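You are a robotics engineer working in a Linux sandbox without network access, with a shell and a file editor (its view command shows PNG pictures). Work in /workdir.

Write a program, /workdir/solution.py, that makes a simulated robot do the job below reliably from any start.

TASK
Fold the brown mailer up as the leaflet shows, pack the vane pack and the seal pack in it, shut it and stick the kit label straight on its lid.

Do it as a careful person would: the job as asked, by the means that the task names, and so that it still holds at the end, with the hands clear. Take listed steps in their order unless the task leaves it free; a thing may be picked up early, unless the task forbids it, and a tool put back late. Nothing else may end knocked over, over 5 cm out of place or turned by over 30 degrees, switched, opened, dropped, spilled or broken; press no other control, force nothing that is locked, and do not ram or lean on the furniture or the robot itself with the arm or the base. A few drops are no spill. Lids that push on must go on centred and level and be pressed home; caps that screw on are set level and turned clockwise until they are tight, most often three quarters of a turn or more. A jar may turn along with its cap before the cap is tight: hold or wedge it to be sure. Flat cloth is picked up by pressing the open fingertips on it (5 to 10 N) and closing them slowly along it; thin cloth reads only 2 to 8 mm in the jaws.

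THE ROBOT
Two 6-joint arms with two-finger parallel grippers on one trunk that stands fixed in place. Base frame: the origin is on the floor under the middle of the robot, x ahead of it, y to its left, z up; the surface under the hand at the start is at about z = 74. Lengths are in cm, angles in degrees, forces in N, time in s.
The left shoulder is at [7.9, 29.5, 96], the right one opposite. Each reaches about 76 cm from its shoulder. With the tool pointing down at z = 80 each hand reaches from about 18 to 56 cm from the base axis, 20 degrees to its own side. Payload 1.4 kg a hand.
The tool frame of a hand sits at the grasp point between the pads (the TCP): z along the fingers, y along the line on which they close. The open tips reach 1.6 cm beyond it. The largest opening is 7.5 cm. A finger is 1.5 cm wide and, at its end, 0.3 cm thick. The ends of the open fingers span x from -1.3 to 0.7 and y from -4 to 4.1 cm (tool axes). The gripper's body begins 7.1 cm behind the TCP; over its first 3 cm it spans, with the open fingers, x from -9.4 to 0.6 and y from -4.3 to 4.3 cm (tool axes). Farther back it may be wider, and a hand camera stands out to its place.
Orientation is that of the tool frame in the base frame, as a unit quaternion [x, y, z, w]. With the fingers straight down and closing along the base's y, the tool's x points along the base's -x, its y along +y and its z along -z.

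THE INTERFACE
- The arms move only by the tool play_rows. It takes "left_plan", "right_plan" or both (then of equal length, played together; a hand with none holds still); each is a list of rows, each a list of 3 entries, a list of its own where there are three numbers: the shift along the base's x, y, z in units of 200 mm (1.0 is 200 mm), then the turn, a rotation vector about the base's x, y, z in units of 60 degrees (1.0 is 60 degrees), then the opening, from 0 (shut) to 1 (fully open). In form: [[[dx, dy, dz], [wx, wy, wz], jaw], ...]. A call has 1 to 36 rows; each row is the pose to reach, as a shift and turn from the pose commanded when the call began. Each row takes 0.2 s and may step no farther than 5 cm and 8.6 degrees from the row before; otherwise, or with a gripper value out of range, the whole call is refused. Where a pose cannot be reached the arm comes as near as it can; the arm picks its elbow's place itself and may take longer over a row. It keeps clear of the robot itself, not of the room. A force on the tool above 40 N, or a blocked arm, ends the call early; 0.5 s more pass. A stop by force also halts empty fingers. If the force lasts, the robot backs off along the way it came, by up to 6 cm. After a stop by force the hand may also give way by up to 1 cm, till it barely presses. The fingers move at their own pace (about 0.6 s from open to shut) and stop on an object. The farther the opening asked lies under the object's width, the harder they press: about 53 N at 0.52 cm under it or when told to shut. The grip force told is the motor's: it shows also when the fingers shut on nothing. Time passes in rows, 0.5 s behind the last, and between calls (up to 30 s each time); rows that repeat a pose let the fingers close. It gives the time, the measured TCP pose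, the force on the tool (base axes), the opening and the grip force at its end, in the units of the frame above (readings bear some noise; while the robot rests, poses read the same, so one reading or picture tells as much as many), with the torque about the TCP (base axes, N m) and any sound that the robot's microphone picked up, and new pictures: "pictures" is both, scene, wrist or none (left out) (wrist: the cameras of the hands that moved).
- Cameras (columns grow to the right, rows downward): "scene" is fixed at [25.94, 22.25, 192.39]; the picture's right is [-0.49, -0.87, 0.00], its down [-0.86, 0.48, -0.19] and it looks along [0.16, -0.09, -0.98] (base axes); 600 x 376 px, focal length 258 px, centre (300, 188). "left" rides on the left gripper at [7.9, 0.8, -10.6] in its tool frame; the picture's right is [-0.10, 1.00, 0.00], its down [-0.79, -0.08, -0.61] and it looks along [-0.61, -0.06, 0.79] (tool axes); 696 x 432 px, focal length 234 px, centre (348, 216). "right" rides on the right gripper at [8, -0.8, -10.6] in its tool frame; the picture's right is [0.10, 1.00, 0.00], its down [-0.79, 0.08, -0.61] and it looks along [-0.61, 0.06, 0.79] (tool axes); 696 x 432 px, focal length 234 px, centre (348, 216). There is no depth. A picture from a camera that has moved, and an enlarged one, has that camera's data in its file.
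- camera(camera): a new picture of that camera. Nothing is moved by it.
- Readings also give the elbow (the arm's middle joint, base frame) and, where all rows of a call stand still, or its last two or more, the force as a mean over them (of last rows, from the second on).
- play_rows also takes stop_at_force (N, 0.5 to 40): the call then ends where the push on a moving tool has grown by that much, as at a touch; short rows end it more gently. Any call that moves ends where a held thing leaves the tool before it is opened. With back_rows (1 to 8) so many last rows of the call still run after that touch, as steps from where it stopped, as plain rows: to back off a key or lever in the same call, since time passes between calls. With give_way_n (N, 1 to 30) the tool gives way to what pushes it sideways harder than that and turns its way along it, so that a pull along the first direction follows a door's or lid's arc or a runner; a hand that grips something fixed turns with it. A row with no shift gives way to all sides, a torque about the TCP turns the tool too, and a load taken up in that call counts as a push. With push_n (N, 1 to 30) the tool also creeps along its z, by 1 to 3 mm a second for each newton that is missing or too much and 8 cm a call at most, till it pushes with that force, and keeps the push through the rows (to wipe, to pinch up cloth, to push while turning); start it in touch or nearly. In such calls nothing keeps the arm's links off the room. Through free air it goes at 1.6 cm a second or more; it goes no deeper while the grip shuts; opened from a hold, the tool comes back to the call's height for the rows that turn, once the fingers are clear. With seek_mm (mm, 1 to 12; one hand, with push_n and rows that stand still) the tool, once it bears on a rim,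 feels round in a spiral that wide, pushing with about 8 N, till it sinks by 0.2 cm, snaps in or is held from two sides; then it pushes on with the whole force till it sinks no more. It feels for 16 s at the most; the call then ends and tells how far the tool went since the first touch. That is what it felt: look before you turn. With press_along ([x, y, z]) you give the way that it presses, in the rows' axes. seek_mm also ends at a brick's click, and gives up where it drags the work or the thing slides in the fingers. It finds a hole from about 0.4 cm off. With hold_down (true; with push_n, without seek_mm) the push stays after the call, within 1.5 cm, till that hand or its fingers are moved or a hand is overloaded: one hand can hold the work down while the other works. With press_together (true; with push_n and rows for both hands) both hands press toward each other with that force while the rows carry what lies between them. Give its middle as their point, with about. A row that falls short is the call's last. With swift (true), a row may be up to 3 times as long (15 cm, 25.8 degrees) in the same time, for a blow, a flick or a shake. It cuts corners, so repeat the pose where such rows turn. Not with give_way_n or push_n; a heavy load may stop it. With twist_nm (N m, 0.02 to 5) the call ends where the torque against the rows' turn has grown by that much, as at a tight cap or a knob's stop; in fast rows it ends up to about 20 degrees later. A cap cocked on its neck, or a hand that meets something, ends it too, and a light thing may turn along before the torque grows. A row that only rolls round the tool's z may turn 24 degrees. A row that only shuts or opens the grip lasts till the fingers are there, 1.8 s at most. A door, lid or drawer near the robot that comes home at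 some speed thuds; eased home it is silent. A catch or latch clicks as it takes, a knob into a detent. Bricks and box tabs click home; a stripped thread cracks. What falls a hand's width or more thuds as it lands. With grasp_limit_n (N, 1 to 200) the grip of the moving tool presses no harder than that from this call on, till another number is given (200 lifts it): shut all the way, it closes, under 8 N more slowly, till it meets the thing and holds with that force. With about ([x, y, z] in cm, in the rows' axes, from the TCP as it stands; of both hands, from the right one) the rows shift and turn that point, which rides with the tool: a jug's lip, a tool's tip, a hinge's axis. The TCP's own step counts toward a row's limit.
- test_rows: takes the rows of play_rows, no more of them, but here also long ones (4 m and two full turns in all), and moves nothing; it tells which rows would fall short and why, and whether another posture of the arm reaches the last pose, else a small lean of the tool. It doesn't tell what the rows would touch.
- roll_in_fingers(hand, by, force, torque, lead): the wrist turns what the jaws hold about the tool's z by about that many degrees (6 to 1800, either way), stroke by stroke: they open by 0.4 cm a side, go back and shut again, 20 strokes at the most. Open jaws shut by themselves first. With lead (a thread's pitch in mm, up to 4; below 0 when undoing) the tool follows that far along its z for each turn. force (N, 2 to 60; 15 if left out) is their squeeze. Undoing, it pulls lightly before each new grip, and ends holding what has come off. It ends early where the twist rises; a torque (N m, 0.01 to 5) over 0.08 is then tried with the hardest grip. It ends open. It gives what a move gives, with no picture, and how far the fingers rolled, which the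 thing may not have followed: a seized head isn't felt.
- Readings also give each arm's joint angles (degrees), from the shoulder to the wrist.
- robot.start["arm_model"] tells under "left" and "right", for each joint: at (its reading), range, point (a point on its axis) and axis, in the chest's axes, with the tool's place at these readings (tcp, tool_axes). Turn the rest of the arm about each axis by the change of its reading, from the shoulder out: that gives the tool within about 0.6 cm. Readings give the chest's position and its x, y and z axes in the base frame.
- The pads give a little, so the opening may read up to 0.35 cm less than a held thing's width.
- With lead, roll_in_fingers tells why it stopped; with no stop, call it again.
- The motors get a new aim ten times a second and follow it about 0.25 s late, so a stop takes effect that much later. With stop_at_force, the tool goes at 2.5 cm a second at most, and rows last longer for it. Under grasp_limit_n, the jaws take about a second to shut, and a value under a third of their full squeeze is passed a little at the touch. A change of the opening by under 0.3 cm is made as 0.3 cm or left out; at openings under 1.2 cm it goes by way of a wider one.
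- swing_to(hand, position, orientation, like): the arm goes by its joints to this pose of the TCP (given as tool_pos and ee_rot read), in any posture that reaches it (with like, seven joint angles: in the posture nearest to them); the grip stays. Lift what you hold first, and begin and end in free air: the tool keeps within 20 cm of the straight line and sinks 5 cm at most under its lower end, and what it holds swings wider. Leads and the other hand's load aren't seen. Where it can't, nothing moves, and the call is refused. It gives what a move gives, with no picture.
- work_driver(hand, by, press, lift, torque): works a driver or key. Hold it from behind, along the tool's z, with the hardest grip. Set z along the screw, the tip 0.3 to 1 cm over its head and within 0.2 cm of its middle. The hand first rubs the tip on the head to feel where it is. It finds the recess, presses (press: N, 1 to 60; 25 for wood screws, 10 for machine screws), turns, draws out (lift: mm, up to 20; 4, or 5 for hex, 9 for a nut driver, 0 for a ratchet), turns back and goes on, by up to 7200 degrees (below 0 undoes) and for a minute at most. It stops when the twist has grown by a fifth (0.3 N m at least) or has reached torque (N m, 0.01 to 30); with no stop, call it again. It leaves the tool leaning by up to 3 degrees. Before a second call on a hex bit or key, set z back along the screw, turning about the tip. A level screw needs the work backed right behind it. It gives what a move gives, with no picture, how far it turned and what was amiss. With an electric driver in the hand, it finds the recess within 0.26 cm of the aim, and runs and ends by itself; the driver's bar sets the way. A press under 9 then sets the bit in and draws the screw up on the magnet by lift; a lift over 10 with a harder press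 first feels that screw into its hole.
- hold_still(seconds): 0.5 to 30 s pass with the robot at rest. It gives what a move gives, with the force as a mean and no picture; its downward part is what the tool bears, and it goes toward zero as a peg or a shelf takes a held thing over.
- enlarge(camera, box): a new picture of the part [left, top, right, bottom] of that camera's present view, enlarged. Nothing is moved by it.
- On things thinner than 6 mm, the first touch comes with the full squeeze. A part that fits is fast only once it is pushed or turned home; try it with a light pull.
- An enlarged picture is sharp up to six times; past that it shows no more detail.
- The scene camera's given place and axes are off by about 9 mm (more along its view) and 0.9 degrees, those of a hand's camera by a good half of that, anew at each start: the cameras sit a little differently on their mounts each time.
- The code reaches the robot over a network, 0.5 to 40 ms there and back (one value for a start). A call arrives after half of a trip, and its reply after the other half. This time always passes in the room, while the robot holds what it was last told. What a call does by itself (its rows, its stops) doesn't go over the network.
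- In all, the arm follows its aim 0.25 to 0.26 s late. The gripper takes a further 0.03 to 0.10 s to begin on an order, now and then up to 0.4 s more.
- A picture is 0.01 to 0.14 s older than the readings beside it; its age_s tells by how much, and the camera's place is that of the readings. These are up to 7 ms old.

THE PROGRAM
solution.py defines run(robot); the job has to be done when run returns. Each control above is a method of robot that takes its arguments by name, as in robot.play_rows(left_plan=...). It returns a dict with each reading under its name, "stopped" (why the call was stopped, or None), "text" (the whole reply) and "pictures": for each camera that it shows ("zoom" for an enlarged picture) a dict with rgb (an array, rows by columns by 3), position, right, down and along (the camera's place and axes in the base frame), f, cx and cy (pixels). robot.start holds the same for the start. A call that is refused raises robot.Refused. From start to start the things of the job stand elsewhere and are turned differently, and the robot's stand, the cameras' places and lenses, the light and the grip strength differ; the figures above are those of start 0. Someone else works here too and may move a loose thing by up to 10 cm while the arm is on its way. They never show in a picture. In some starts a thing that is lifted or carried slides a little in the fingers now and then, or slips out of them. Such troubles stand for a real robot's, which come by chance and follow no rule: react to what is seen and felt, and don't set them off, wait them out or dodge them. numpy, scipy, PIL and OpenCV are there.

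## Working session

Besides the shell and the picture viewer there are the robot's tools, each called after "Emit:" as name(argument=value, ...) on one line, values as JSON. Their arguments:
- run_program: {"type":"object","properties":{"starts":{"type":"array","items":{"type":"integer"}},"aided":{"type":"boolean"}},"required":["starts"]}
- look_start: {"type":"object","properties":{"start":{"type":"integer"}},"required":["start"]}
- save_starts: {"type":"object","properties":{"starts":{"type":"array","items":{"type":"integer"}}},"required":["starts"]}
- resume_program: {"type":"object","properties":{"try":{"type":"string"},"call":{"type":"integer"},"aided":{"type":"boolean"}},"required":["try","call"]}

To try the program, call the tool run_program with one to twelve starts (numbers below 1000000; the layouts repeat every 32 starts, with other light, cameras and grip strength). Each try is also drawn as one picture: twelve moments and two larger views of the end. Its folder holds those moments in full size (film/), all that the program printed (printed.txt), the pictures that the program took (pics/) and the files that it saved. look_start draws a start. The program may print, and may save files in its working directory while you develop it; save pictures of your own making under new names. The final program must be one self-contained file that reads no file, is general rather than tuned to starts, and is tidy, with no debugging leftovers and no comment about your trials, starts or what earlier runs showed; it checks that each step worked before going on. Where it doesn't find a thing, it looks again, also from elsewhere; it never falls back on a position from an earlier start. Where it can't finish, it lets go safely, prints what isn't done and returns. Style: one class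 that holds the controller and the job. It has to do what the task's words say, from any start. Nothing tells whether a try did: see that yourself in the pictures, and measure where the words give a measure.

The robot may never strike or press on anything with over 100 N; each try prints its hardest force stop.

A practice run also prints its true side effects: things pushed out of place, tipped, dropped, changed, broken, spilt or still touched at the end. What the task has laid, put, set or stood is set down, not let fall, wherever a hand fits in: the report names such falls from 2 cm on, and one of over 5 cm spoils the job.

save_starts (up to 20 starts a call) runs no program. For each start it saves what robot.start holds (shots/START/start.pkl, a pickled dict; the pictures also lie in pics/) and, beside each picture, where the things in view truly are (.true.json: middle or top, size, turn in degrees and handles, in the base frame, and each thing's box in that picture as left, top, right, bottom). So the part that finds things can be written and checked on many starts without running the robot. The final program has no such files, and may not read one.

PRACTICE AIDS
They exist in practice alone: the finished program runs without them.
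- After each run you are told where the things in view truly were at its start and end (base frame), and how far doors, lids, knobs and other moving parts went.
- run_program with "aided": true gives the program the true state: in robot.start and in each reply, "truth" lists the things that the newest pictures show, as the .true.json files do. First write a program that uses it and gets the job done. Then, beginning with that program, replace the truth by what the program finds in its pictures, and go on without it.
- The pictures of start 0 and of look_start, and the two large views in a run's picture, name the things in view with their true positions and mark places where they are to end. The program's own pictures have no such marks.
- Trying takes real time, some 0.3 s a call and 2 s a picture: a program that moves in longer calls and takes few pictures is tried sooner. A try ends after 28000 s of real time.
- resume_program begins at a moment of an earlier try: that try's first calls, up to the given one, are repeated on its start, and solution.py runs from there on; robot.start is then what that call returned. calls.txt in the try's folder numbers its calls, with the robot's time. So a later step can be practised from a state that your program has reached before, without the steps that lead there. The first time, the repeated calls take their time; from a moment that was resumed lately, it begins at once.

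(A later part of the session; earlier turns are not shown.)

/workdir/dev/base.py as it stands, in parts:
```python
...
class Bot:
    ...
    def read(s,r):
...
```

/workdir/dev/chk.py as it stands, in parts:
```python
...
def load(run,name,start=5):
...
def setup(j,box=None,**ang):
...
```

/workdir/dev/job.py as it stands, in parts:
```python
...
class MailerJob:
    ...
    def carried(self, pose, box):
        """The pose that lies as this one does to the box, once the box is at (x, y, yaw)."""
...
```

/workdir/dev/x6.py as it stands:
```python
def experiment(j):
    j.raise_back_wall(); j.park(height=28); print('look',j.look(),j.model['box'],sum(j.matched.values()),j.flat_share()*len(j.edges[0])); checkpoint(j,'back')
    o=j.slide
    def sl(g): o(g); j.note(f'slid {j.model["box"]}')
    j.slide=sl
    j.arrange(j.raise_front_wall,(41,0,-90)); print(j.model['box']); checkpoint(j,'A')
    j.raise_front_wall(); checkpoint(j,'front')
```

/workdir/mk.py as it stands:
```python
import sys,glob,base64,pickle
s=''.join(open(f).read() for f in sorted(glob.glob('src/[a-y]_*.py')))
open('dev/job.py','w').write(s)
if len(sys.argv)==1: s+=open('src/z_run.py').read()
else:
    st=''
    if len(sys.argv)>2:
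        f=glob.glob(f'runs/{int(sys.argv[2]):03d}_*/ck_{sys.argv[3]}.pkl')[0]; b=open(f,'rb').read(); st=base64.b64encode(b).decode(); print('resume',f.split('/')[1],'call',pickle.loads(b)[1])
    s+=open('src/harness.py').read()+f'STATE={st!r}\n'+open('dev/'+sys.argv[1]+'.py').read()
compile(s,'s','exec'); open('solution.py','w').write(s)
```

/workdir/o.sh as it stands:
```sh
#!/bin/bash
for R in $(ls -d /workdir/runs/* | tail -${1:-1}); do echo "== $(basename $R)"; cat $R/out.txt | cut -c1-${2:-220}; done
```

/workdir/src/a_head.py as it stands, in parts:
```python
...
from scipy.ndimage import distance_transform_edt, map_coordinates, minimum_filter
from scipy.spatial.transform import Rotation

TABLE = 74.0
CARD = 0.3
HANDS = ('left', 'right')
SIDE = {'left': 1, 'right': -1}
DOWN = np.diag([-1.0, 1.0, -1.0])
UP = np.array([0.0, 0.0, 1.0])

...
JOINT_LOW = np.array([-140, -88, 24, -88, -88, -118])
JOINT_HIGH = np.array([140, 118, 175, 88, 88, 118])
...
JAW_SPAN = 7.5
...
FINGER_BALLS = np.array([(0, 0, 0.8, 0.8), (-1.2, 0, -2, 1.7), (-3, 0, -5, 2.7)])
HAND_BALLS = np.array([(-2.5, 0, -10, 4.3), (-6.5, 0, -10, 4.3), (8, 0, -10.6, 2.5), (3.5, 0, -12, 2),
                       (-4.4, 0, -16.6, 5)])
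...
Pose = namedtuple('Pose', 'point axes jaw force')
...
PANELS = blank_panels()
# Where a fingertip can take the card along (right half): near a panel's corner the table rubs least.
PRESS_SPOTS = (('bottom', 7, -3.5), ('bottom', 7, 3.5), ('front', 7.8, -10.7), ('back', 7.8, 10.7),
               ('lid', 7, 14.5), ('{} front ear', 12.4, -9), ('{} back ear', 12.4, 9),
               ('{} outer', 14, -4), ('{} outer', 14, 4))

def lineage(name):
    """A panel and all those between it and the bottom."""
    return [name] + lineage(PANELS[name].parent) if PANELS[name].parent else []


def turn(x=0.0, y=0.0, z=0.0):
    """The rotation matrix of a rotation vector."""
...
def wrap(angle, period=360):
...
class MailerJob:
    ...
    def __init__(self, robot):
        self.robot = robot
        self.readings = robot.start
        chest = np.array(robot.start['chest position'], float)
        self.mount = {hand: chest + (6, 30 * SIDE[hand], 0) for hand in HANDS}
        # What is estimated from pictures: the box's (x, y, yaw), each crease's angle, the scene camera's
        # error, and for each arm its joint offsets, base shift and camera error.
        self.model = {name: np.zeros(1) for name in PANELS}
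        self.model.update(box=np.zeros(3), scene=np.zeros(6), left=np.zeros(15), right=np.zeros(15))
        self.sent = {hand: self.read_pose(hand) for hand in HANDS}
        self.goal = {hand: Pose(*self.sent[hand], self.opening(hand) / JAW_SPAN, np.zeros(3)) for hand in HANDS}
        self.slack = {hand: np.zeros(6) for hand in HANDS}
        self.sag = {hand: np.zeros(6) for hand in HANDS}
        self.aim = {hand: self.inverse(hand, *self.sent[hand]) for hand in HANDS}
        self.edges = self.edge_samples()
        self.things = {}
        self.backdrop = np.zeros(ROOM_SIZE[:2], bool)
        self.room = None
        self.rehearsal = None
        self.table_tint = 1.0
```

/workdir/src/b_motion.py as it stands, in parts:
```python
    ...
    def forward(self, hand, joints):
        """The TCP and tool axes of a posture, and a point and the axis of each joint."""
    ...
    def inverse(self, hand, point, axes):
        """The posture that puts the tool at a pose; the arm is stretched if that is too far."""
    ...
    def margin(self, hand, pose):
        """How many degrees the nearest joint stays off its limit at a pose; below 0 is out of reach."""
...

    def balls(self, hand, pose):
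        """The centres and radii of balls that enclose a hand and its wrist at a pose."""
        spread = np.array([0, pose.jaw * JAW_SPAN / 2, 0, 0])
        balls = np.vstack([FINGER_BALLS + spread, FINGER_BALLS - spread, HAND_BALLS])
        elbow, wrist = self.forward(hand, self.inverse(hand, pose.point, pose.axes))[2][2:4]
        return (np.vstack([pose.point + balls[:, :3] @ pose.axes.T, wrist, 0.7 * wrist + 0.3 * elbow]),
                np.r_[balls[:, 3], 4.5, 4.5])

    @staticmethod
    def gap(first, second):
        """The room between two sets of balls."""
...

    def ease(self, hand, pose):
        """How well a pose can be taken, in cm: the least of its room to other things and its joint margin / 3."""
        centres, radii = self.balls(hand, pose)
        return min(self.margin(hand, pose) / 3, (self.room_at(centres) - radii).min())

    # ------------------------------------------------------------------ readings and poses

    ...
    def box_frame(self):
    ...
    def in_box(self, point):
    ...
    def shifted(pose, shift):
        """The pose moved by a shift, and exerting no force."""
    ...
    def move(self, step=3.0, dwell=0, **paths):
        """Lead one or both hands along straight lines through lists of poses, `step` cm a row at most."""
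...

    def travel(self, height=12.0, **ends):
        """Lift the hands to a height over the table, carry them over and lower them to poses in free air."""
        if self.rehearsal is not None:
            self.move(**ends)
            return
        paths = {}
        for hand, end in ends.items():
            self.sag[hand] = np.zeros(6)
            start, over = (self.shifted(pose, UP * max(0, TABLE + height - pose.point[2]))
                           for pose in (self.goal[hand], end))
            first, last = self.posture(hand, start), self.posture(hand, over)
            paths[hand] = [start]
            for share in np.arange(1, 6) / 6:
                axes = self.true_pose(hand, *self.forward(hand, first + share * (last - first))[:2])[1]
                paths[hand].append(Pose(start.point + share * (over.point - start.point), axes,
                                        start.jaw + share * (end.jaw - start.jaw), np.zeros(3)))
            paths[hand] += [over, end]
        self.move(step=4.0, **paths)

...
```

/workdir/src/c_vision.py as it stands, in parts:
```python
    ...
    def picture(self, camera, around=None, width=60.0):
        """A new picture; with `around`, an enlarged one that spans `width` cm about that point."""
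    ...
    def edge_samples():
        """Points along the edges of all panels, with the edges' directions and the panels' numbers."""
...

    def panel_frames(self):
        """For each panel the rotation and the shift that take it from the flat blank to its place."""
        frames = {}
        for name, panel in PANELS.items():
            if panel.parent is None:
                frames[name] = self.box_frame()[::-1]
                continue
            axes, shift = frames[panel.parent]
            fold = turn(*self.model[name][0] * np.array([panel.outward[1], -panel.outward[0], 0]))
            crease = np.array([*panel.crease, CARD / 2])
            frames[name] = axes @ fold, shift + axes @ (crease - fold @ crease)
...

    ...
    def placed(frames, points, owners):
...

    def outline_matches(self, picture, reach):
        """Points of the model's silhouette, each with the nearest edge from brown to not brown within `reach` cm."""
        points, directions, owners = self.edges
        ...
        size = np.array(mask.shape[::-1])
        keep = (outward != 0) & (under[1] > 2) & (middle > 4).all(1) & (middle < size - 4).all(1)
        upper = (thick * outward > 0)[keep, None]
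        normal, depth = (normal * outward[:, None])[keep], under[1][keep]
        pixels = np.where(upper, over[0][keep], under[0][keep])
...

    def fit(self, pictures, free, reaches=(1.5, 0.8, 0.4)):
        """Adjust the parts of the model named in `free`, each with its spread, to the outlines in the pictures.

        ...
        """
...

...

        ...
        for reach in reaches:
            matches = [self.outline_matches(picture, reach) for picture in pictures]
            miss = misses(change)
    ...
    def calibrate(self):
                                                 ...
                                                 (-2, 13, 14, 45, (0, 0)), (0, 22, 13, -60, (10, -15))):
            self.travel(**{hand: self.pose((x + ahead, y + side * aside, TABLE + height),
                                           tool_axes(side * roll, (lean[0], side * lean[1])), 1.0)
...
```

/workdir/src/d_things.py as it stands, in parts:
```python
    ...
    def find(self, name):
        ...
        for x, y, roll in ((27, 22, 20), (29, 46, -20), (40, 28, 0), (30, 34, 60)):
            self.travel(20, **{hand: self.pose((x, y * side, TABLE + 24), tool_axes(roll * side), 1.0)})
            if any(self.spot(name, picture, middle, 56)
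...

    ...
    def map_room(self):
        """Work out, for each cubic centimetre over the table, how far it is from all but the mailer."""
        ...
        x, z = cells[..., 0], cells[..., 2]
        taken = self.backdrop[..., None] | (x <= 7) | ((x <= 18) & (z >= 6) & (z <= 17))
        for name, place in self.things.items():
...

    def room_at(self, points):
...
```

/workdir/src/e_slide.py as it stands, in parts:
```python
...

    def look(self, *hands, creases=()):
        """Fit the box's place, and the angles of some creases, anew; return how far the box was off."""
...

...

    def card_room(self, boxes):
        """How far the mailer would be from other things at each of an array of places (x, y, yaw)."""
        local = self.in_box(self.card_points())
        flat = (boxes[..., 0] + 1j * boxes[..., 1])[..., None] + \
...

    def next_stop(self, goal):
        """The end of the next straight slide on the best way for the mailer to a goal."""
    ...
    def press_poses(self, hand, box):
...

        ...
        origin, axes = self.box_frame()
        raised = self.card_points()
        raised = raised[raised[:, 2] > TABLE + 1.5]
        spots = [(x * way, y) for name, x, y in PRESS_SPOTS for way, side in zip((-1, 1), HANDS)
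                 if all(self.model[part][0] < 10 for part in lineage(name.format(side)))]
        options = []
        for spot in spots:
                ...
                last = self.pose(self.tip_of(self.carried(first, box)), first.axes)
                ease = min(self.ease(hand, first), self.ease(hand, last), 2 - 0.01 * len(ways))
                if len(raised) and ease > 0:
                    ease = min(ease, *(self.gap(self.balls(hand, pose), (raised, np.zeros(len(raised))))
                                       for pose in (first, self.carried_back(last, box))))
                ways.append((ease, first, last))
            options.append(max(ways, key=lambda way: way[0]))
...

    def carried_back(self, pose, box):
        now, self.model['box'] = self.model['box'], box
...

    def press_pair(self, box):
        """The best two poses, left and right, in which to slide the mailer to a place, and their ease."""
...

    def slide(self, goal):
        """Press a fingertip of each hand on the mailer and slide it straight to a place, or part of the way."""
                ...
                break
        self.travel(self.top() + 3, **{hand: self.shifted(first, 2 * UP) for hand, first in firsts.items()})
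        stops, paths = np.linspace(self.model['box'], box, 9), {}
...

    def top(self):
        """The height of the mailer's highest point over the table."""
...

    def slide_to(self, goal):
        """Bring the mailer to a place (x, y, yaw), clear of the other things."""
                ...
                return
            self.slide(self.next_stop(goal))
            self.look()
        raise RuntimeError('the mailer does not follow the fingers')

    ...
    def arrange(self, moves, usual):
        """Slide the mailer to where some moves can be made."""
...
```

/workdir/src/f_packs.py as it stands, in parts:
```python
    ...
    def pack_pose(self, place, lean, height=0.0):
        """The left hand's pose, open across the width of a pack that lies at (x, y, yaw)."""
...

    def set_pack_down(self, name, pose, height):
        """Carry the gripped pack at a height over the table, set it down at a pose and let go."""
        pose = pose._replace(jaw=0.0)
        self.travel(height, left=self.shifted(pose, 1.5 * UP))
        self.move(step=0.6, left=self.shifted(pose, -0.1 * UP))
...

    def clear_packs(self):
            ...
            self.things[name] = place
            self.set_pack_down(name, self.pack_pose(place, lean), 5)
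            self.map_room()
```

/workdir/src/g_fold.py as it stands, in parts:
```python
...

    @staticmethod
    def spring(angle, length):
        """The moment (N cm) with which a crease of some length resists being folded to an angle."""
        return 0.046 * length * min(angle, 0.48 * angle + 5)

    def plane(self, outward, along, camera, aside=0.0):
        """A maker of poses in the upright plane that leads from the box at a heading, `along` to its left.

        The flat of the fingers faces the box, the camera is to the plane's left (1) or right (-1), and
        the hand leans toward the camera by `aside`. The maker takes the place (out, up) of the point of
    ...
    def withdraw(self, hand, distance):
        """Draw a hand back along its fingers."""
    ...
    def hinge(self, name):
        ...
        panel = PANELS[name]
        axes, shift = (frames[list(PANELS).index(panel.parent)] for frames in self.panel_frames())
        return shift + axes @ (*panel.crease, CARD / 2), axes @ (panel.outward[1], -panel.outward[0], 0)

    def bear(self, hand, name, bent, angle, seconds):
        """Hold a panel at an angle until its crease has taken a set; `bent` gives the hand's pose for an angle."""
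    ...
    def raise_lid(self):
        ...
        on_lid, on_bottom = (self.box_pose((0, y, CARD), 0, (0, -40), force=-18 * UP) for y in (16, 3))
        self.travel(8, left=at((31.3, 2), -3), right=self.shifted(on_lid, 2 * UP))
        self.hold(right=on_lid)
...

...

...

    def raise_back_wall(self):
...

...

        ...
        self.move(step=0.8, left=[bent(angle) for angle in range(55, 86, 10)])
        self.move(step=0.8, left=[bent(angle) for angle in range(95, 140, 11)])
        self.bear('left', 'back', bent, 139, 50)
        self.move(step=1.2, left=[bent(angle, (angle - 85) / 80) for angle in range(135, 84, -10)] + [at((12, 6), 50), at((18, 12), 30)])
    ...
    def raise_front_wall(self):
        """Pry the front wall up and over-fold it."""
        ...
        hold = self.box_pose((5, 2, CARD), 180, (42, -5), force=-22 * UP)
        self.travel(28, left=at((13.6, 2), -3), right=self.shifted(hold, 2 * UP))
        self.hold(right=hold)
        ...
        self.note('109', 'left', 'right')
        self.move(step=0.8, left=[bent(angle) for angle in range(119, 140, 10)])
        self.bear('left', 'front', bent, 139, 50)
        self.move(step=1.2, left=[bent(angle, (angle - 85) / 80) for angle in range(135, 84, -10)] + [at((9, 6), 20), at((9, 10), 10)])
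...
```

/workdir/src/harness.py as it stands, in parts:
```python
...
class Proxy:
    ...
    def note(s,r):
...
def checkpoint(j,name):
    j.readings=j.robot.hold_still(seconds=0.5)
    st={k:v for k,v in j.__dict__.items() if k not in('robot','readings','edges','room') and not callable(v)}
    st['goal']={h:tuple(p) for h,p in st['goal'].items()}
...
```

View /workdir/m.png

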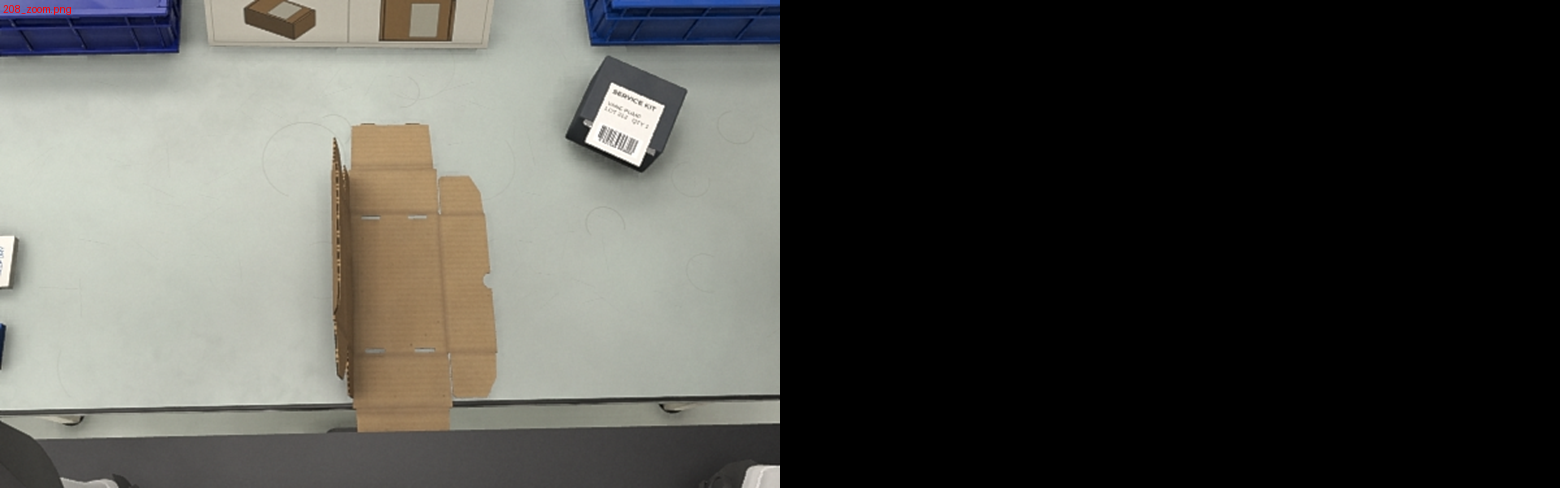

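```bash
cd /workdir; python - <<'E'
s=open('src/a_head.py').read()
s=s.replace("from scipy.spatial.transform","from scipy.sparse.csgraph import dijkstra\nfrom scipy.spatial import KDTree\nfrom scipy.spatial.transform")
s=s.replace("        self.edges = self.edge_samples()\n","        self.edges = self.edge_samples()\n        self.surface = self.surface_samples()\n")
open('src/a_head.py','w').write(s)

s=open('src/b_motion.py').read()
a=s.index("    def balls("); b=s.index("    @staticmethod\n    def gap")
s=s[:a]+'''    def balls(self, hand, pose):
        """The centres and radii of balls that enclose a hand and its forearm at a pose."""
        spread = np.array([0, pose.jaw * JAW_SPAN / 2, 0, 0])
        balls = np.vstack([FINGER_BALLS + spread, FINGER_BALLS - spread, HAND_BALLS])
        elbow, wrist = self.forward(hand, self.inverse(hand, pose.point, pose.axes))[2][2:4]
        return (np.vstack([pose.point + balls[:, :3] @ pose.axes.T, np.linspace(wrist, elbow, 4)]),
                np.r_[balls[:, 3], [4.5] * 4])

'''+s[b:]
a=s.index("    def ease("); b=s.index("    # ------------------------------------------------------------------ readings")
s=s[:a]+'''    def ease(self, hand, pose, card=None):
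        """How well a pose can be taken, in cm: the least of its joint margin / 3 and its room to other things.

        `card` is a tree of points of the mailer that the hand has to keep clear of, too.
        """
        centres, radii = self.balls(hand, pose)
        room = self.room_at(centres)
        if card is not None:
            room = np.minimum(room, card.query(centres)[0])
        return min(self.margin(hand, pose) / 3, (room - radii).min())

'''+s[b:]
a=s.index("    def travel(")
s=s[:a]+'''    def route(self, hand, start, end, other, load=0.0):
        """The cost and the poses of the best way through free air; `other` is the other hand's balls.

        The way runs by the joints between places over or behind its two ends. `load` is the radius of a held thing.
        """
        def retreats(pose):
            shifts = [UP * height for height in (4, 10, 18, 27)] + [-pose.axes[:, 2] * way for way in (6, 14)]
            return [self.shifted(pose, shift) for shift in shifts]

        card = KDTree(self.card_points())
        stops = [start, end, self.home(hand)] + retreats(start) + retreats(end)
        postures = [np.clip(self.inverse(hand, *stop[:2]), JOINT_LOW + 3, JOINT_HIGH - 3) for stop in stops]

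        def leg(first, last):
            count = 1 + int(max(np.linalg.norm(stops[last].point - stops[first].point) / 3.5,
                                np.abs(postures[last] - postures[first]).max() / 12))
            jaw = max(start.jaw, end.jaw) if first and last != 1 else stops[int(first > 0)].jaw
            return [Pose(*self.forward(hand, joints)[:2], jaw, np.zeros(3))
                    for joints in np.linspace(postures[first], postures[last], count + 1)[1:]]

        def toll(pose):
            centres, radii = self.balls(hand, pose)
            centres, radii = np.vstack([centres, pose.point]), np.r_[radii, load]
            room = np.minimum.reduce([self.room_at(centres), card.query(centres)[0], centres[:, 2] - TABLE + 1.5])
            return 1 + max(3 - min((room - radii).min(), self.gap((centres, radii), other) - 3), 0) ** 3

        costs = np.array([[np.linalg.norm(last.point - first.point) / 4 + 1 for last in stops] for first in stops])
        legs = {}
        while True:
            lengths, before = dijkstra(costs, indices=0, return_predecessors=True)
            way = [1]
            while way[0]:
                way.insert(0, before[way[0]])
            pairs = list(zip(way, way[1:]))
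            if all(pair in legs for pair in pairs):
                return lengths[1], [pose for pair in pairs for pose in legs[pair]][:-1] + [end]
            for pair in set(pairs) - set(legs):
                legs[pair] = leg(*pair)
                costs[pair] = 1 + sum(map(toll, legs[pair]))

    def travel(self, load=0.0, **ends):
        """Bring one or both hands to poses in free air, clear of each other and of all things."""
        if self.rehearsal is not None:
            self.move(**ends)
            return
        options = []
        for order in dict.fromkeys((tuple(ends), tuple(ends)[::-1])):
            places, paths, total = dict(self.goal), {}, 0
            for hand in order:
                other = OTHER[hand]
                cost, paths[hand] = self.route(hand, places[hand], ends[hand], self.balls(other, places[other]), load)
                places[hand], total = ends[hand], total + cost
            options.append((total, paths))
        paths = min(options, key=lambda option: option[0])[1]
        self.sag.update({hand: np.zeros(6) for hand in ends})
        rows = [[self.balls(hand, path[min(index, len(path) - 1)]) for hand, path in paths.items()]
                for index in range(max(map(len, paths.values())))]
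        if len(paths) == 2 and all(self.gap(*row) > min(self.gap(*rows[-1]), self.gap(*rows[0]), 6) - 0.1 for row in rows):
            self.move(step=4.5, **paths)
        else:
            for hand, path in paths.items():
                self.move(step=4.5, **{hand: path})

    def home(self, hand):
        """The pose in which a hand is out of the scene camera's view of the work."""
        return self.pose((27, 44 * SIDE[hand], TABLE + 24), DOWN, self.goal[hand].jaw)

    def park(self, *hands):
        self.travel(**{hand: self.home(hand) for hand in hands or HANDS})
'''
open('src/b_motion.py','w').write(s)
s=open('src/a_head.py').read()
s=s.replace("SIDE = {'left': 1, 'right': -1}\n","SIDE = {'left': 1, 'right': -1}\nOTHER = {'left': 'right', 'right': 'left'}\n").replace("        self.room = None\n","").replace("        self.table_tint = 1.0\n","        self.table_tint = 1.0\n        self.map_room()\n")
s=s.replace("self.model.update(box=np.zeros(3),","self.model.update(box=np.array([40.0, 0, 0]),")
open('src/a_head.py','w').write(s)

s=open('src/c_vision.py').read()
s=s.replace('''    def panel_frames(self):''','''    @staticmethod
    def surface_samples():
        """Points all over the panels, with the panels' numbers."""
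        grid = np.stack(np.meshgrid(np.arange(-23.2, 23.3, 1.16), np.arange(-12.4, 30.4, 1.18)), -1).reshape(-1, 2)
        samples = [(x, y, CARD / 2, number) for number, panel in enumerate(PANELS.values()) for x, y in grid
                   if cv2.pointPolygonTest(np.float32(panel.outline), (x, y), False) >= 0]
        return np.array(samples)[:, :3], np.array(samples)[:, 3].astype(int)

    def panel_frames(self):''')
s=s.replace("def outline_matches(self, picture, reach):","def outline_matches(self, picture, reach, panels):")
s=s.replace("(middle < size - 4).all(1)\n","(middle < size - 4).all(1)\n        keep &= np.isin(np.array(list(PANELS))[owners], list(panels))\n")
s=s.replace("reaches=(1.5, 0.8, 0.4)):","reaches=(1.5, 0.8, 0.4), panels=PANELS):").replace("self.outline_matches(picture, reach) for","self.outline_matches(picture, reach, panels) for")
open('src/c_vision.py','w').write(s)

s=open('src/e_slide.py').read()
a=s.index("    def look("); b=s.index("    def card_room")
s=s[:a]+'''    def is_flat(self, name):
        return all(self.model[part][0] < 5 for part in lineage(name))

    def look(self, *hands):
        """Fit the box's place, and the lean of the lid, anew; return how far the box was off."""
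        before = self.model['box'].copy()
        flat = [name for name in PANELS if self.is_flat(name)]
        pictures = [self.picture('scene', self.box_frame()[0], 66)] + [self.picture(hand) for hand in hands]
        self.matched = self.fit(pictures, {'box': (1, 1, 3)}, (2.0, 1.0, 0.5, 0.3), flat)
        if 'back' not in flat:
            self.fit(pictures, {'back': 8}, (3, 2, 1, 0.5))
        return np.linalg.norm((self.model['box'] - before) * (1, 1, 0.2))

    def card_points(self):
        """Points all over the mailer as it stands."""
        return self.placed(self.panel_frames(), *self.surface)

'''+s[b:]
s=s.replace("local = self.in_box(self.card_points())","local = self.in_box(self.placed(self.panel_frames(), self.edges[0][::3], self.edges[2][::3]))")
s=s.replace("if all(self.model[part][0] < 10 for part in lineage(name.format(side)))]","if self.is_flat(name.format(side))]")
s=s.replace("""        raised = self.card_points()
        raised = raised[raised[:, 2] > TABLE + 1.5]
""","""        raised = self.raised_card()
""")
s=s.replace("""                ease = min(self.ease(hand, first), self.ease(hand, last), 2 - 0.01 * len(ways))
                if len(raised) and ease > 0:
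                    ease = min(ease, *(self.gap(self.balls(hand, pose), (raised, np.zeros(len(raised))))
                                       for pose in (first, self.carried_back(last, box))))
""","""                centres, radii = self.balls(hand, last)
                centres = origin + (centres - (*box[:2], TABLE)) @ turn(z=box[2]) @ axes.T
                ease = min(self.ease(hand, first, raised), self.ease(hand, last), 2 - 0.01 * len(ways),
                           (raised.query(centres)[0] - radii).min())
""")
a=s.index("    def carried_back("); b=s.index("    def press_pair")
s=s[:a]+s[b:]
s=s.replace("    def card_room(",'''    def raised_card(self):
        """A tree of the points of the mailer that stand off the table."""
        points = self.card_points()
        return KDTree(points[points[:, 2] > TABLE + 1.5])

    def card_room(''')
s=s.replace("self.travel(self.top() + 3, **","self.travel(**")
a=s.index("    def top("); b=s.index("    def slide_to")
s=s[:a]+s[b:]
open('src/e_slide.py','w').write(s)

s=open('src/d_things.py').read()
s=s.replace("self.travel(20, **","self.travel(**")
open('src/d_things.py','w').write(s)
s=open('src/f_packs.py').read()
s=s.replace("def set_pack_down(self, name, pose, height):","def set_pack_down(self, name, pose):").replace("Carry the gripped pack at a height over the table, set","Carry the gripped pack over, set")
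s=s.replace("self.travel(height, left=self.shifted(pose, 1.5 * UP))","self.move(step=2, left=self.shifted(self.goal['left'], 4 * UP))\n        self.travel(4.0, left=self.shifted(pose, 3 * UP))").replace("self.pack_pose(place, lean), 5)","self.pack_pose(place, lean))")
open('src/f_packs.py','w').write(s)
s=open('src/g_fold.py').read()
s=s.replace("self.travel(8, ","self.travel(").replace("self.travel(28, ","self.travel(")
s=s.replace("range(95, 140, 11)])\n        self.bear('left', 'back', bent, 139, 50)","range(95, 150, 9)])\n        self.bear('left', 'back', bent, 148, 25)")
s=s.replace("range(119, 140, 10)])\n        self.bear('left', 'front', bent, 139, 50)","range(119, 150, 10)])\n        self.bear('left', 'front', bent, 148, 25)")
open('src/g_fold.py','w').write(s)
s=open('src/harness.py').read()
s=s.replace("('robot','readings','edges','room')","('robot','readings','edges','room','surface')")
open('src/harness.py','w').write(s)
E
sed -i 's/j.park(height=28)/j.park()/; s/,j.flat_share()\*len(j.edges\[0\]))/,j.model["back"])/' dev/x6.py
python mk.py x6 42 lid
cat > dev/t6.py <<'E'
from chk import *
import time
j=load(43,'back'); setup(j,(36.3,0.1,0),back=85,flap=12)
def play(rows):
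    card=KDTree(j.card_points())
    n=len(next(iter(rows.values()))); w=[]
    for i in range(n):
        for h in rows: j.goal[h]=rows[h][i]
        w.append([min(j.ease(h,j.goal[h],card) for h in rows), j.gap(*[j.balls(h,j.goal[h]) for h in HANDS])])
    print('play',list(rows),n,np.min(w,0),np.array(w)[:,0].round(0)[::2])
j.play=play; j.look=lambda:0
t=time.time(); j.park(); print(time.time()-t)
j.slide_to(np.array([43.,0,-90])); print(time.time()-t)
E
cd dev; python t6.py
```

```text
resume 042_start5 call 138
play ['left', 'right'] 28 [-2.3  33.88] [ 3.  5.  6.  7.  7.  5.  4.  2. -0. -0.  0. -1. -2. -2.]
1.024703025817871
play ['right', 'left'] 45 [-2.3   6.61] [-1.  0.  1. -0.  1.  3.  5.  5.  5.  5.  5.  5.  5.  5.  5.  5.  4.  1.  1.  1.  1.  1.  1.]
play ['left', 'right'] 4 [0.13 6.98] [1. 1.]
play ['left', 'right'] 10 [-1.65  3.67] [ 0.  0. -0. -1. -1.]
play ['left', 'right'] 3 [-1.47  3.67] [-1. -1.]
play ['left', 'right'] 23 [0.62 1.31] [1. 3. 1. 4. 5. 5. 4. 3. 2. 1. 1. 2.]
play ['left', 'right'] 4 [0.21 4.82] [2. 1.]
play ['left', 'right'] 18 [-4.71  4.82] [ 0.  0.  0.  0. -0. -2. -3. -5. -4.]
play ['left', 'right'] 3 [-3.76 16.53] [-4. -4.]
play ['left', 'right'] 12 [ 2.06 17.26] [2. 2. 2. 2. 2. 2.]
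play ['left', 'right'] 4 [ 0.13 23.59] [2. 1.]
play ['left', 'right'] 10 [ 0.02 23.59] [0. 0. 0. 0. 0.]
play ['left', 'right'] 3 [ 0.08 23.92] [0. 1.]
12.549951076507568
```

```bash
cd /workdir; python - <<'E'
s=open('src/b_motion.py').read()
s=s.replace("np.linspace(wrist, elbow, 4)]),\n                np.r_[balls[:, 3], [4.5] * 4])","np.linspace(wrist, elbow, 4)[:3]]),\n                np.r_[balls[:, 3], [4.5] * 3])")
a=s.index("        rows = [[self.balls(hand, path"); b=s.index("            self.move(step=4.5, **paths)")
s=s[:a]+'''        gaps = [self.gap(*(self.balls(hand, ([self.goal[hand]] + paths.get(hand, []))[:count + 1][-1]) for hand in HANDS))
                for count in range(1 + max(map(len, paths.values())))]
        if min(gaps) >= min(gaps[0], gaps[-1], 6):
'''+s[b:]
open('src/b_motion.py','w').write(s)
s=open('src/d_things.py').read()
s=s.replace("| (x <= 7) |","| ((x <= 7) & (z <= 25)) |")
open('src/d_things.py','w').write(s)
E
python mk.py x6 42 lid; cd dev; python -m cProfile -s cumtime t6.py | head -40 | cut -c1-150
```

```text
resume 042_start5 call 138
play ['left', 'right'] 11 [ 1.95 35.42] [7. 9. 9. 8. 4. 2.]
0.23620915412902832
play ['left', 'right'] 25 [0.99 6.61] [4. 4. 4. 4. 4. 3. 1. 1. 1. 1. 1. 1. 1.]
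play ['left', 'right'] 4 [0.13 6.98] [1. 1.]
play ['left', 'right'] 10 [-1.65  3.67] [ 0.  0. -0. -1. -1.]
play ['left', 'right'] 3 [-1.47  3.67] [-1. -1.]
play ['left'] 23 [ 0.94 -0.97] [2. 6. 6. 4. 5. 5. 4. 3. 2. 1. 1. 2.]
play ['right'] 25 [1.95 1.8 ] [2. 5. 7. 9. 7. 4. 3. 6. 9. 9. 6. 6. 2.]
play ['left', 'right'] 4 [0.21 4.82] [2. 1.]
play ['left', 'right'] 18 [-4.71  4.82] [ 0.  0.  0.  0. -0. -2. -3. -5. -4.]
play ['left', 'right'] 3 [-3.76 16.53] [-4. -4.]
play ['left', 'right'] 12 [ 2.06 16.79] [2. 2. 2. 2. 2. 2.]
play ['left', 'right'] 4 [ 0.13 23.59] [2. 1.]
play ['left', 'right'] 10 [ 0.02 23.59] [0. 0. 0. 0. 0.]
play ['left', 'right'] 3 [ 0.08 23.92] [0. 1.]
8.156042098999023
         3086800 function calls (3069312 primitive calls) in 9.538 seconds

   Ordered by: cumulative time

   ncalls  tottime  percall  cumtime  percall filename:lineno(function)
    441/1    0.006    0.000    9.543    9.543 {built-in method builtins.exec}
        1    0.000    0.000    9.543    9.543 t6.py:1(<module>)
        1    0.000    0.000    7.920    7.920 job.py:866(slide_to)
        3    0.001    0.000    4.704    1.568 job.py:846(slide)
        3    0.017    0.006    3.215    1.072 job.py:789(next_stop)
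        3    0.534    0.178    3.090    1.030 job.py:782(card_room)
        4    0.003    0.001    2.986    0.747 job.py:391(travel)
       16    0.033    0.002    2.711    0.169 job.py:351(route)
     5778    0.629    0.000    2.435    0.000 job.py:746(room_at)
     7203    0.137    0.000    2.180    0.000 job.py:197(balls)
       65    0.005    0.000    2.048    0.032 __init__.py:1(<module>)
      471    0.004    0.000    2.015    0.004 {built-in method builtins.sum}
     4073    0.051    0.000    2.011    0.000 job.py:371(toll)
        5    0.008    0.002    1.781    0.356 job.py:833(press_pair)
     5781    0.031    0.000    1.728    0.000 _interpolation.py:374(map_coordinates)
       10    0.020    0.002    1.660    0.166 job.py:809(press_poses)
    16382    0.392    0.000    1.645    0.000 job.py:147(forward)
     5781    1.603    0.000    1.603    0.000 {built-in method scipy.ndimage._nd_image.geometric_transform}
     1702    0.009    0.000    1.539    0.001 job.py:210(ease)
```

Emit:
resume_program(try="042_start5", call=138, aided=true)

```text
start 5: the program ran to its end; ended at 291 s after 34 calls; force stops 0; side effects: sk box is still touched; sk box right side is still touched; picture: runs/045_start5/film.png
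truly, at the start (base frame, cm): brown mailer middle [38.9, -1.4, 74.1], turned -93.0 degrees; vane pack middle [37.3, 35.7, 74.9], turned -81.0 degrees; brown mailer inside top [39.3, -1.4, 74.3], turned -93.0 degrees; seal pack middle [53.7, 22.4, 74.8], turned 74.0 degrees; kit label middle [55.7, -31.2, 81.5], turned -119.0 degrees; brown mailer right front ear middle [29.1, -13.2, 74.1], turned to -0.0 degrees (shut 90.0, open 0.0); brown mailer right outer wall middle [38.3, -14.4, 74.1], turned to 0.0 degrees (shut 90.0, open 0.0); brown mailer right wall top middle [38.2, -18.0, 74.1], turned to 0.0 degrees (shut 90.0, open 0.0); brown mailer front wall middle [29.6, -0.9, 74.1], turned to 0.0 degrees (shut 90.0, open 0.0); brown mailer right inner wall middle [38.0, -21.5, 74.1], turned to 0.0 degrees (shut 90.0, open 0.0); brown mailer right back ear middle [47.6, -14.0, 74.1], turned to 0.0 degrees (shut 90.0, open 0.0); brown mailer back wall middle [48.3, -1.8, 74.1], turned to -0.0 degrees (shut 90.0, open 0.0); brown mailer left front ear middle [30.2, 11.3, 74.1], turned to -0.0 degrees (shut 90.0, open 0.0); brown mailer left outer wall middle [39.5, 11.7, 74.1], turned to 0.0 degrees (shut 90.0, open 0.0); brown mailer right lid wing middle [57.1, -13.3, 74.1], turned to 0.0 degrees (shut 90.0, open 0.0); brown mailer lid middle [57.5, -2.2, 74.1], turned to -0.0 degrees (shut 90.0, open 0.0)
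truly, at the end (base frame, cm): brown mailer middle [37.7, -0.7, 74.1], turned -6.0 degrees; vane pack middle [28.5, 54.1, 74.9], turned -180.0 degrees; brown mailer inside top [37.8, -0.3, 74.3], turned -6.0 degrees; seal pack middle [39.8, 54.2, 74.8], turned 0.0 degrees; kit label middle [55.7, -31.2, 81.5], turned -119.0 degrees; brown mailer right front ear middle [48.9, -11.3, 74.2], turned to 0.2 degrees (shut 90.0, open 0.0); brown mailer right outer wall middle [50.8, -2.1, 74.1], turned to -0.0 degrees (shut 90.0, open 0.0); brown mailer left outer wall middle [24.7, 0.6, 74.2], turned to 0.0 degrees (shut 90.0, open 0.0); brown mailer right wall top middle [54.3, -2.5, 74.2], turned to 0.4 degrees (shut 90.0, open 0.0); brown mailer left front ear middle [24.6, -8.7, 74.2], turned to 0.1 degrees (shut 90.0, open 0.0); brown mailer right inner wall middle [57.8, -2.9, 74.2], turned to -0.0 degrees (shut 90.0, open 0.0); brown mailer left wall top middle [21.2, 1.0, 74.2], turned to 0.3 degrees (shut 90.0, open 0.0); brown mailer front wall middle [36.8, -10.1, 74.2], turned to 0.1 degrees (shut 90.0, open 0.0); brown mailer left back ear middle [26.5, 7.8, 77.2], turned to -16.3 degrees (shut 90.0, open 0.0); brown mailer back wall middle [38.4, 5.7, 77.4], turned to 83.6 degrees (shut 90.0, open 0.0); brown mailer right back ear middle [50.6, 5.2, 77.2], turned to -16.3 degrees (shut 90.0, open 0.0)
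truly, parts that move: brown mailer right front ear turns from 90 (shut) to 0 (open) degrees: -0 at the start, -0 to 0.2 on the way, 0.2 at the end; brown mailer right outer wall turns from 90 (shut) to 0 (open) degrees: 0 at the start, 0 to 0 on the way, -0 at the end; brown mailer right wall top turns from 90 (shut) to 0 (open) degrees: 0 at the start, 0 to 0.4 on the way, 0.4 at the end; brown mailer front wall turns from 90 (shut) to 0 (open) degrees: 0 at the start, 0 to 0.1 on the way, 0.1 at the end; brown mailer right inner wall turns from 90 (shut) to 0 (open) degrees: 0 at the start, 0 to 0 on the way, -0 at the end; brown mailer right back ear turns from 90 (shut) to 0 (open) degrees: 0 at the start, -32.8 to 0.1 on the way, -16.3 at the end; brown mailer back wall turns from 90 (shut) to 0 (open) degrees: -0 at the start, -0 to 148.1 on the way, 83.6 at the end; brown mailer left front ear turns from 90 (shut) to 0 (open) degrees: -0 at the start, -0 to 0.1 on the way, 0.1 at the end
```

```bash
cd /workdir; ./o.sh
```

```text
== 045_start5
225 #143 under back=45 flap=13? box [36.4, 0.2] 0.0 tilt 0 l [-0.05  9.64  3.45] want [-0.    9.76  3.16] F [-1.1   0.19 -2.9 ] w 0.0
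232 #148 bear 152 back=146 flap=13 lbe=-26 rbe=-26 box [36.4, 0.2] 0.0 tilt 0 l [0.04 2.76 2.58] want [-0.    2.26  2.42] F [ 0.85  4.91 14.7 ] w 0.0
234 #151 bear 153 back=147 flap=13 lbe=-28 rbe=-28 box [36.4, 0.2] 0.0 tilt 0 l [0.03 2.7  2.52] want [-0.    2.21  2.33] F [ 0.74  5.51 16.5 ] w 0.0
237 #154 bear 153 back=147 lid=-1 flap=13 lbe=-29 rbe=-29 box [36.4, 0.2] 0.0 tilt 0 l [0.02 2.68 2.52] want [-0.    2.21  2.34] F [ 1.34  5.61 15.6 ] w 0.0
244 #157 bear 153 back=148 lid=-2 flap=13 lbe=-31 rbe=-31 box [36.4, 0.2] 0.0 tilt 0 l [0.02 2.66 2.5 ] want [0.   2.22 2.35] F [-0.56  5.79 14.2 ] w 0.0
252 #160 bear 152 back=148 lid=-2 flap=13 lbe=-32 rbe=-32 box [36.4, 0.2] 0.0 tilt 0 l [0.   2.63 2.5 ] want [0.   2.24 2.39] F [-0.26  5.5  13.2 ] w 0.0
268 #163 done back=88 flap=13 lbe=-16 rbe=-16 box [36.4, 0.2] 0.0 tilt 0 l [-0.12 18.32 11.81] want [-0.   18.26 11.85] F [-0.2 -0.2 -1.1] w 0.0
look 0.355458996300743 [36.11  0.13 -0.08] 123 [88.39]
CHECKPOINT back call 168 clock 274.1
place [ 43.   0. -90.] 2.5729794387739755
   >> stopped in row 8 (left hand): the arm was blocked (hand on something outside); the commanded pose is now the measured one
EXC RuntimeError('a move was cut short (stopped in row 8 (left hand): the arm was blocked (hand on something outside); the commanded pose is now the measured one)') [('experiment', 1206), ('arrange', 914), ('slide_to', 8
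real 71 cpu 6
```

```bash
cd /workdir; ls runs/045_start5/film | tail -3; tail -5 runs/045_start5/calls.txt | cut -c1-250; python mont.py 2 1 $(ls runs/045_start5/film/*.png | tail -2)
```

```text
09_273s.png
10_288s.png
11_291s.png
168 274.1 s hold_still
169 283.3 s play_rows
170 287.6 s play_rows
171 288.9 s play_rows
172 291.0 s play_rows
```

View /workdir/runs/045_start5/film.png

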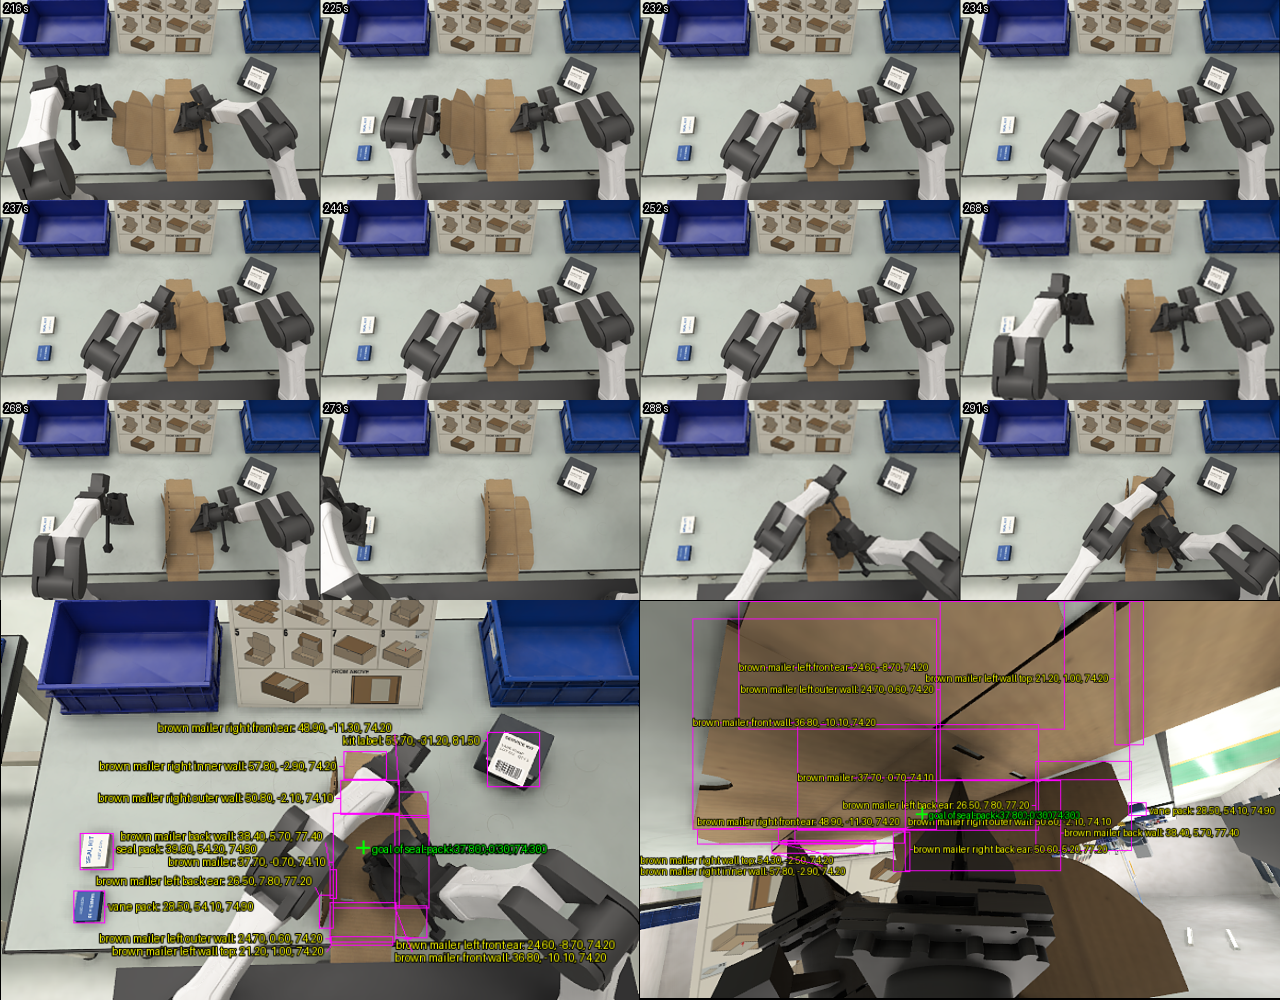

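```bash
cd /workdir; python - <<'E'
s=open('src/e_slide.py').read()
s=s.replace("        raised = self.raised_card()\n","")
s=s.replace("""        spots = [(x * way, y) for name, x, y in PRESS_SPOTS for way, side in zip((-1, 1), HANDS)
                 if self.is_flat(name.format(side))]
""","""        spots = [(x * way, y) for x, y in PRESS_SPOTS for way in (-1, 1)]
""")
a=s.index("                centres, radii = self.balls(hand, last)"); b=s.index("                ways.append(")
s=s[:a]+"                ease = min(self.ease(hand, first), self.ease(hand, last), 2 - 0.01 * len(ways))\n"+s[b:]
a=s.index("    def raised_card("); b=s.index("    def card_room")
s=s[:a]+s[b:]
s=s.replace('''    def slide_to(self, goal):''','''    def on_panel(self, name, point):
        """Where a point of the flat blank is now, and the axes of its panel."""
        axes, shift = (frames[list(PANELS).index(name)] for frames in self.panel_frames())
        return shift + axes @ point, axes

    def carry(self, goal):
        """Pinch the flap of the upright lid and take the mailer to a place, or as far as the hand gets."""
        start, stops = self.model['box'], []
        tip, axes = self.on_panel('flap', (0, 27.2, CARD / 2))
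        while len(stops) < 12 and np.linalg.norm(wrap(goal - self.model['box'])) > 1:
            stop = self.next_stop(goal)
            stops += list(np.linspace(self.model['box'], stop, 4)[1:])
            self.model['box'] = stop
        self.model['box'] = start
        options = []
        for hand in HANDS:
            for roll, lean in ((roll, lean) for roll in (0, 180) for lean in (0, -25, 25)):
                grip = self.pose(tip, axes @ turn(z=lean) @ turn(x=90) @ turn(z=roll), 0.8)
                path = [self.shifted(self.carried(grip, stop), UP)._replace(jaw=0.0) for stop in stops]
                eases = np.minimum.accumulate([self.ease(hand, pose) for pose in [grip] + path])
                count = (eases[1:] > 1).sum()
                options.append((count + 0.1 * min(eases[count], 5), hand, grip, path[:count]))
        _, hand, grip, path = max(options, key=lambda option: option[0])
        if not path:
            raise RuntimeError('the lid is out of reach')
        self.travel(**{hand: self.shifted(grip, 5 * axes[:, 1]), OTHER[hand]: self.home(OTHER[hand])})
        self.move(**{hand: [grip, grip._replace(jaw=0.0)]}, dwell=4)
        self.move(step=1.5, dwell=2, **{hand: [self.shifted(self.goal[hand], UP)] + path + [self.shifted(path[-1], -UP)]})
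        self.model['box'] = stops[len(path) - 1]
        self.move(dwell=2, **{hand: self.goal[hand]._replace(jaw=0.8)})
        self.withdraw(hand, 5)
        self.park(hand)

    def slide_to(self, goal):''')
s=s.replace("""            self.slide(self.next_stop(goal))
""","""            if self.is_flat('back'):
                self.slide(self.next_stop(goal))
            else:
                self.carry(goal)
""")
open('src/e_slide.py','w').write(s)
s=open('src/a_head.py').read()
a=s.index("PRESS_SPOTS = "); b=s.index("\n\n\ndef lineage")
s=s[:a]+"PRESS_SPOTS = ((7, -3.5), (7, 3.5), (7.8, -10.7), (7.8, 10.7), (7, 14.5), (12.4, -9), (12.4, 9), (14, -4), (14, 4))"+s[b:]
open('src/a_head.py','w').write(s)
s=open('src/g_fold.py').read()
s=s.replace("""        axes, shift = (frames[list(PANELS).index(panel.parent)] for frames in self.panel_frames())
        return shift + axes @ (*panel.crease, CARD / 2), axes""","""        point, axes = self.on_panel(panel.parent, (*panel.crease, CARD / 2))
        return point, axes""")
open('src/g_fold.py','w').write(s)
E
cat > dev/x6.py <<'E'
def experiment(j):
    o=j.carry
    def sl(g): o(g); j.note(f'slid {j.model["box"]}')
    j.carry=sl
    j.arrange(j.raise_front_wall,(41,0,-90)); print(j.model['box']); checkpoint(j,'A')
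    j.raise_front_wall(); checkpoint(j,'front')
E
python mk.py x6 45 back; cd dev; python t6.py
```

```text
resume 045_start5 call 168
play ['left', 'right'] 11 [ 1.95 35.42] [7. 9. 9. 8. 4. 2.]
0.15038704872131348
play ['left', 'right'] 11 [ 1.95 34.33] [2. 2. 2. 2. 2. 2.]
play ['left'] 7 [-0.71 34.93] [ 2. -1. -1. -1.]
play ['left'] 19 [-0.76 35.46] [-0. -0. -0.  1.  3.  5.  6.  8.  7.  7.]
play ['left'] 3 [ 1.46 37.08] [1. 1.]
play ['left'] 4 [ 1.46 37.08] [1. 2.]
play ['left'] 15 [ 0.93 40.8 ] [2. 3. 5. 4. 4. 4. 4. 4.]
2.868335723876953
```

Emit:
resume_program(try="045_start5", call=168, aided=true)

```text
start 5: the program ran to its end; ended at 364 s after 43 calls; force stops 0; side effects: none; picture: runs/046_start5/film.png
truly, at the start (base frame, cm): brown mailer middle [38.9, -1.4, 74.1], turned -93.0 degrees; vane pack middle [37.3, 35.7, 74.9], turned -81.0 degrees; brown mailer inside top [39.3, -1.4, 74.3], turned -93.0 degrees; seal pack middle [53.7, 22.4, 74.8], turned 74.0 degrees; kit label middle [55.7, -31.2, 81.5], turned -119.0 degrees; brown mailer right front ear middle [29.1, -13.2, 74.1], turned to -0.0 degrees (shut 90.0, open 0.0); brown mailer right outer wall middle [38.3, -14.4, 74.1], turned to 0.0 degrees (shut 90.0, open 0.0); brown mailer right wall top middle [38.2, -18.0, 74.1], turned to 0.0 degrees (shut 90.0, open 0.0); brown mailer front wall middle [29.6, -0.9, 74.1], turned to 0.0 degrees (shut 90.0, open 0.0); brown mailer right inner wall middle [38.0, -21.5, 74.1], turned to 0.0 degrees (shut 90.0, open 0.0); brown mailer right back ear middle [47.6, -14.0, 74.1], turned to 0.0 degrees (shut 90.0, open 0.0); brown mailer back wall middle [48.3, -1.8, 74.1], turned to -0.0 degrees (shut 90.0, open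 0.0); brown mailer left front ear middle [30.2, 11.3, 74.1], turned to -0.0 degrees (shut 90.0, open 0.0); brown mailer left outer wall middle [39.5, 11.7, 74.1], turned to 0.0 degrees (shut 90.0, open 0.0); brown mailer right lid wing middle [57.1, -13.3, 74.1], turned to 0.0 degrees (shut 90.0, open 0.0); brown mailer lid middle [57.5, -2.2, 74.1], turned to -0.0 degrees (shut 90.0, open 0.0)
truly, at the end (base frame, cm): brown mailer middle [43.3, -0.3, 74.1], turned -93.0 degrees; vane pack middle [28.5, 54.1, 74.9], turned -180.0 degrees; brown mailer inside top [43.7, -0.3, 74.3], turned -93.0 degrees; seal pack middle [39.8, 54.2, 74.8], turned 0.0 degrees; kit label middle [55.7, -31.2, 81.5], turned -119.0 degrees; brown mailer right lid wing middle [49.9, -11.8, 86.7], turned to 0.1 degrees (shut 90.0, open 0.0); brown mailer right back ear middle [49.8, -12.8, 77.2], turned to -16.2 degrees (shut 90.0, open 0.0); brown mailer right outer wall middle [42.6, -13.4, 74.2], turned to 0.3 degrees (shut 90.0, open 0.0); brown mailer right wall top middle [42.4, -16.9, 74.2], turned to 0.2 degrees (shut 90.0, open 0.0); brown mailer right inner wall middle [42.2, -20.5, 74.2], turned to -0.0 degrees (shut 90.0, open 0.0); brown mailer front wall middle [33.9, 0.2, 74.2], turned to 0.1 degrees (shut 90.0, open 0.0); brown mailer right front ear middle [33.4, -12.0, 74.2], turned to 0.4 degrees (shut 90.0, open 0.0); brown mailer left front ear middle [34.6, 12.4, 74.2], turned to 0.1 degrees (shut 90.0, open 0.0); brown mailer lid middle [50.4, -0.6, 86.6], turned to 0.4 degrees (shut 90.0, open 0.0); brown mailer back wall middle [49.7, -0.6, 77.4], turned to 85.1 degrees (shut 90.0, open 0.0); brown mailer left outer wall middle [43.9, 12.8, 74.2], turned to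 0.2 degrees (shut 90.0, open 0.0)
truly, parts that move: brown mailer right front ear turns from 90 (shut) to 0 (open) degrees: -0 at the start, -0 to 0.4 on the way, 0.4 at the end; brown mailer right outer wall turns from 90 (shut) to 0 (open) degrees: 0 at the start, 0 to 0.4 on the way, 0.3 at the end; brown mailer right wall top turns from 90 (shut) to 0 (open) degrees: 0 at the start, 0 to 0.3 on the way, 0.2 at the end; brown mailer front wall turns from 90 (shut) to 0 (open) degrees: 0 at the start, 0 to 0.1 on the way, 0.1 at the end; brown mailer right inner wall turns from 90 (shut) to 0 (open) degrees: 0 at the start, 0 to 0 on the way, -0 at the end; brown mailer right back ear turns from 90 (shut) to 0 (open) degrees: 0 at the start, -32.8 to 0.1 on the way, -16.2 at the end; brown mailer back wall turns from 90 (shut) to 0 (open) degrees: -0 at the start, -0 to 148.1 on the way, 85.1 at the end; brown mailer left front ear turns from 90 (shut) to 0 (open) degrees: -0 at the start, -0 to 0.1 on the way, 0.1 at the end
```

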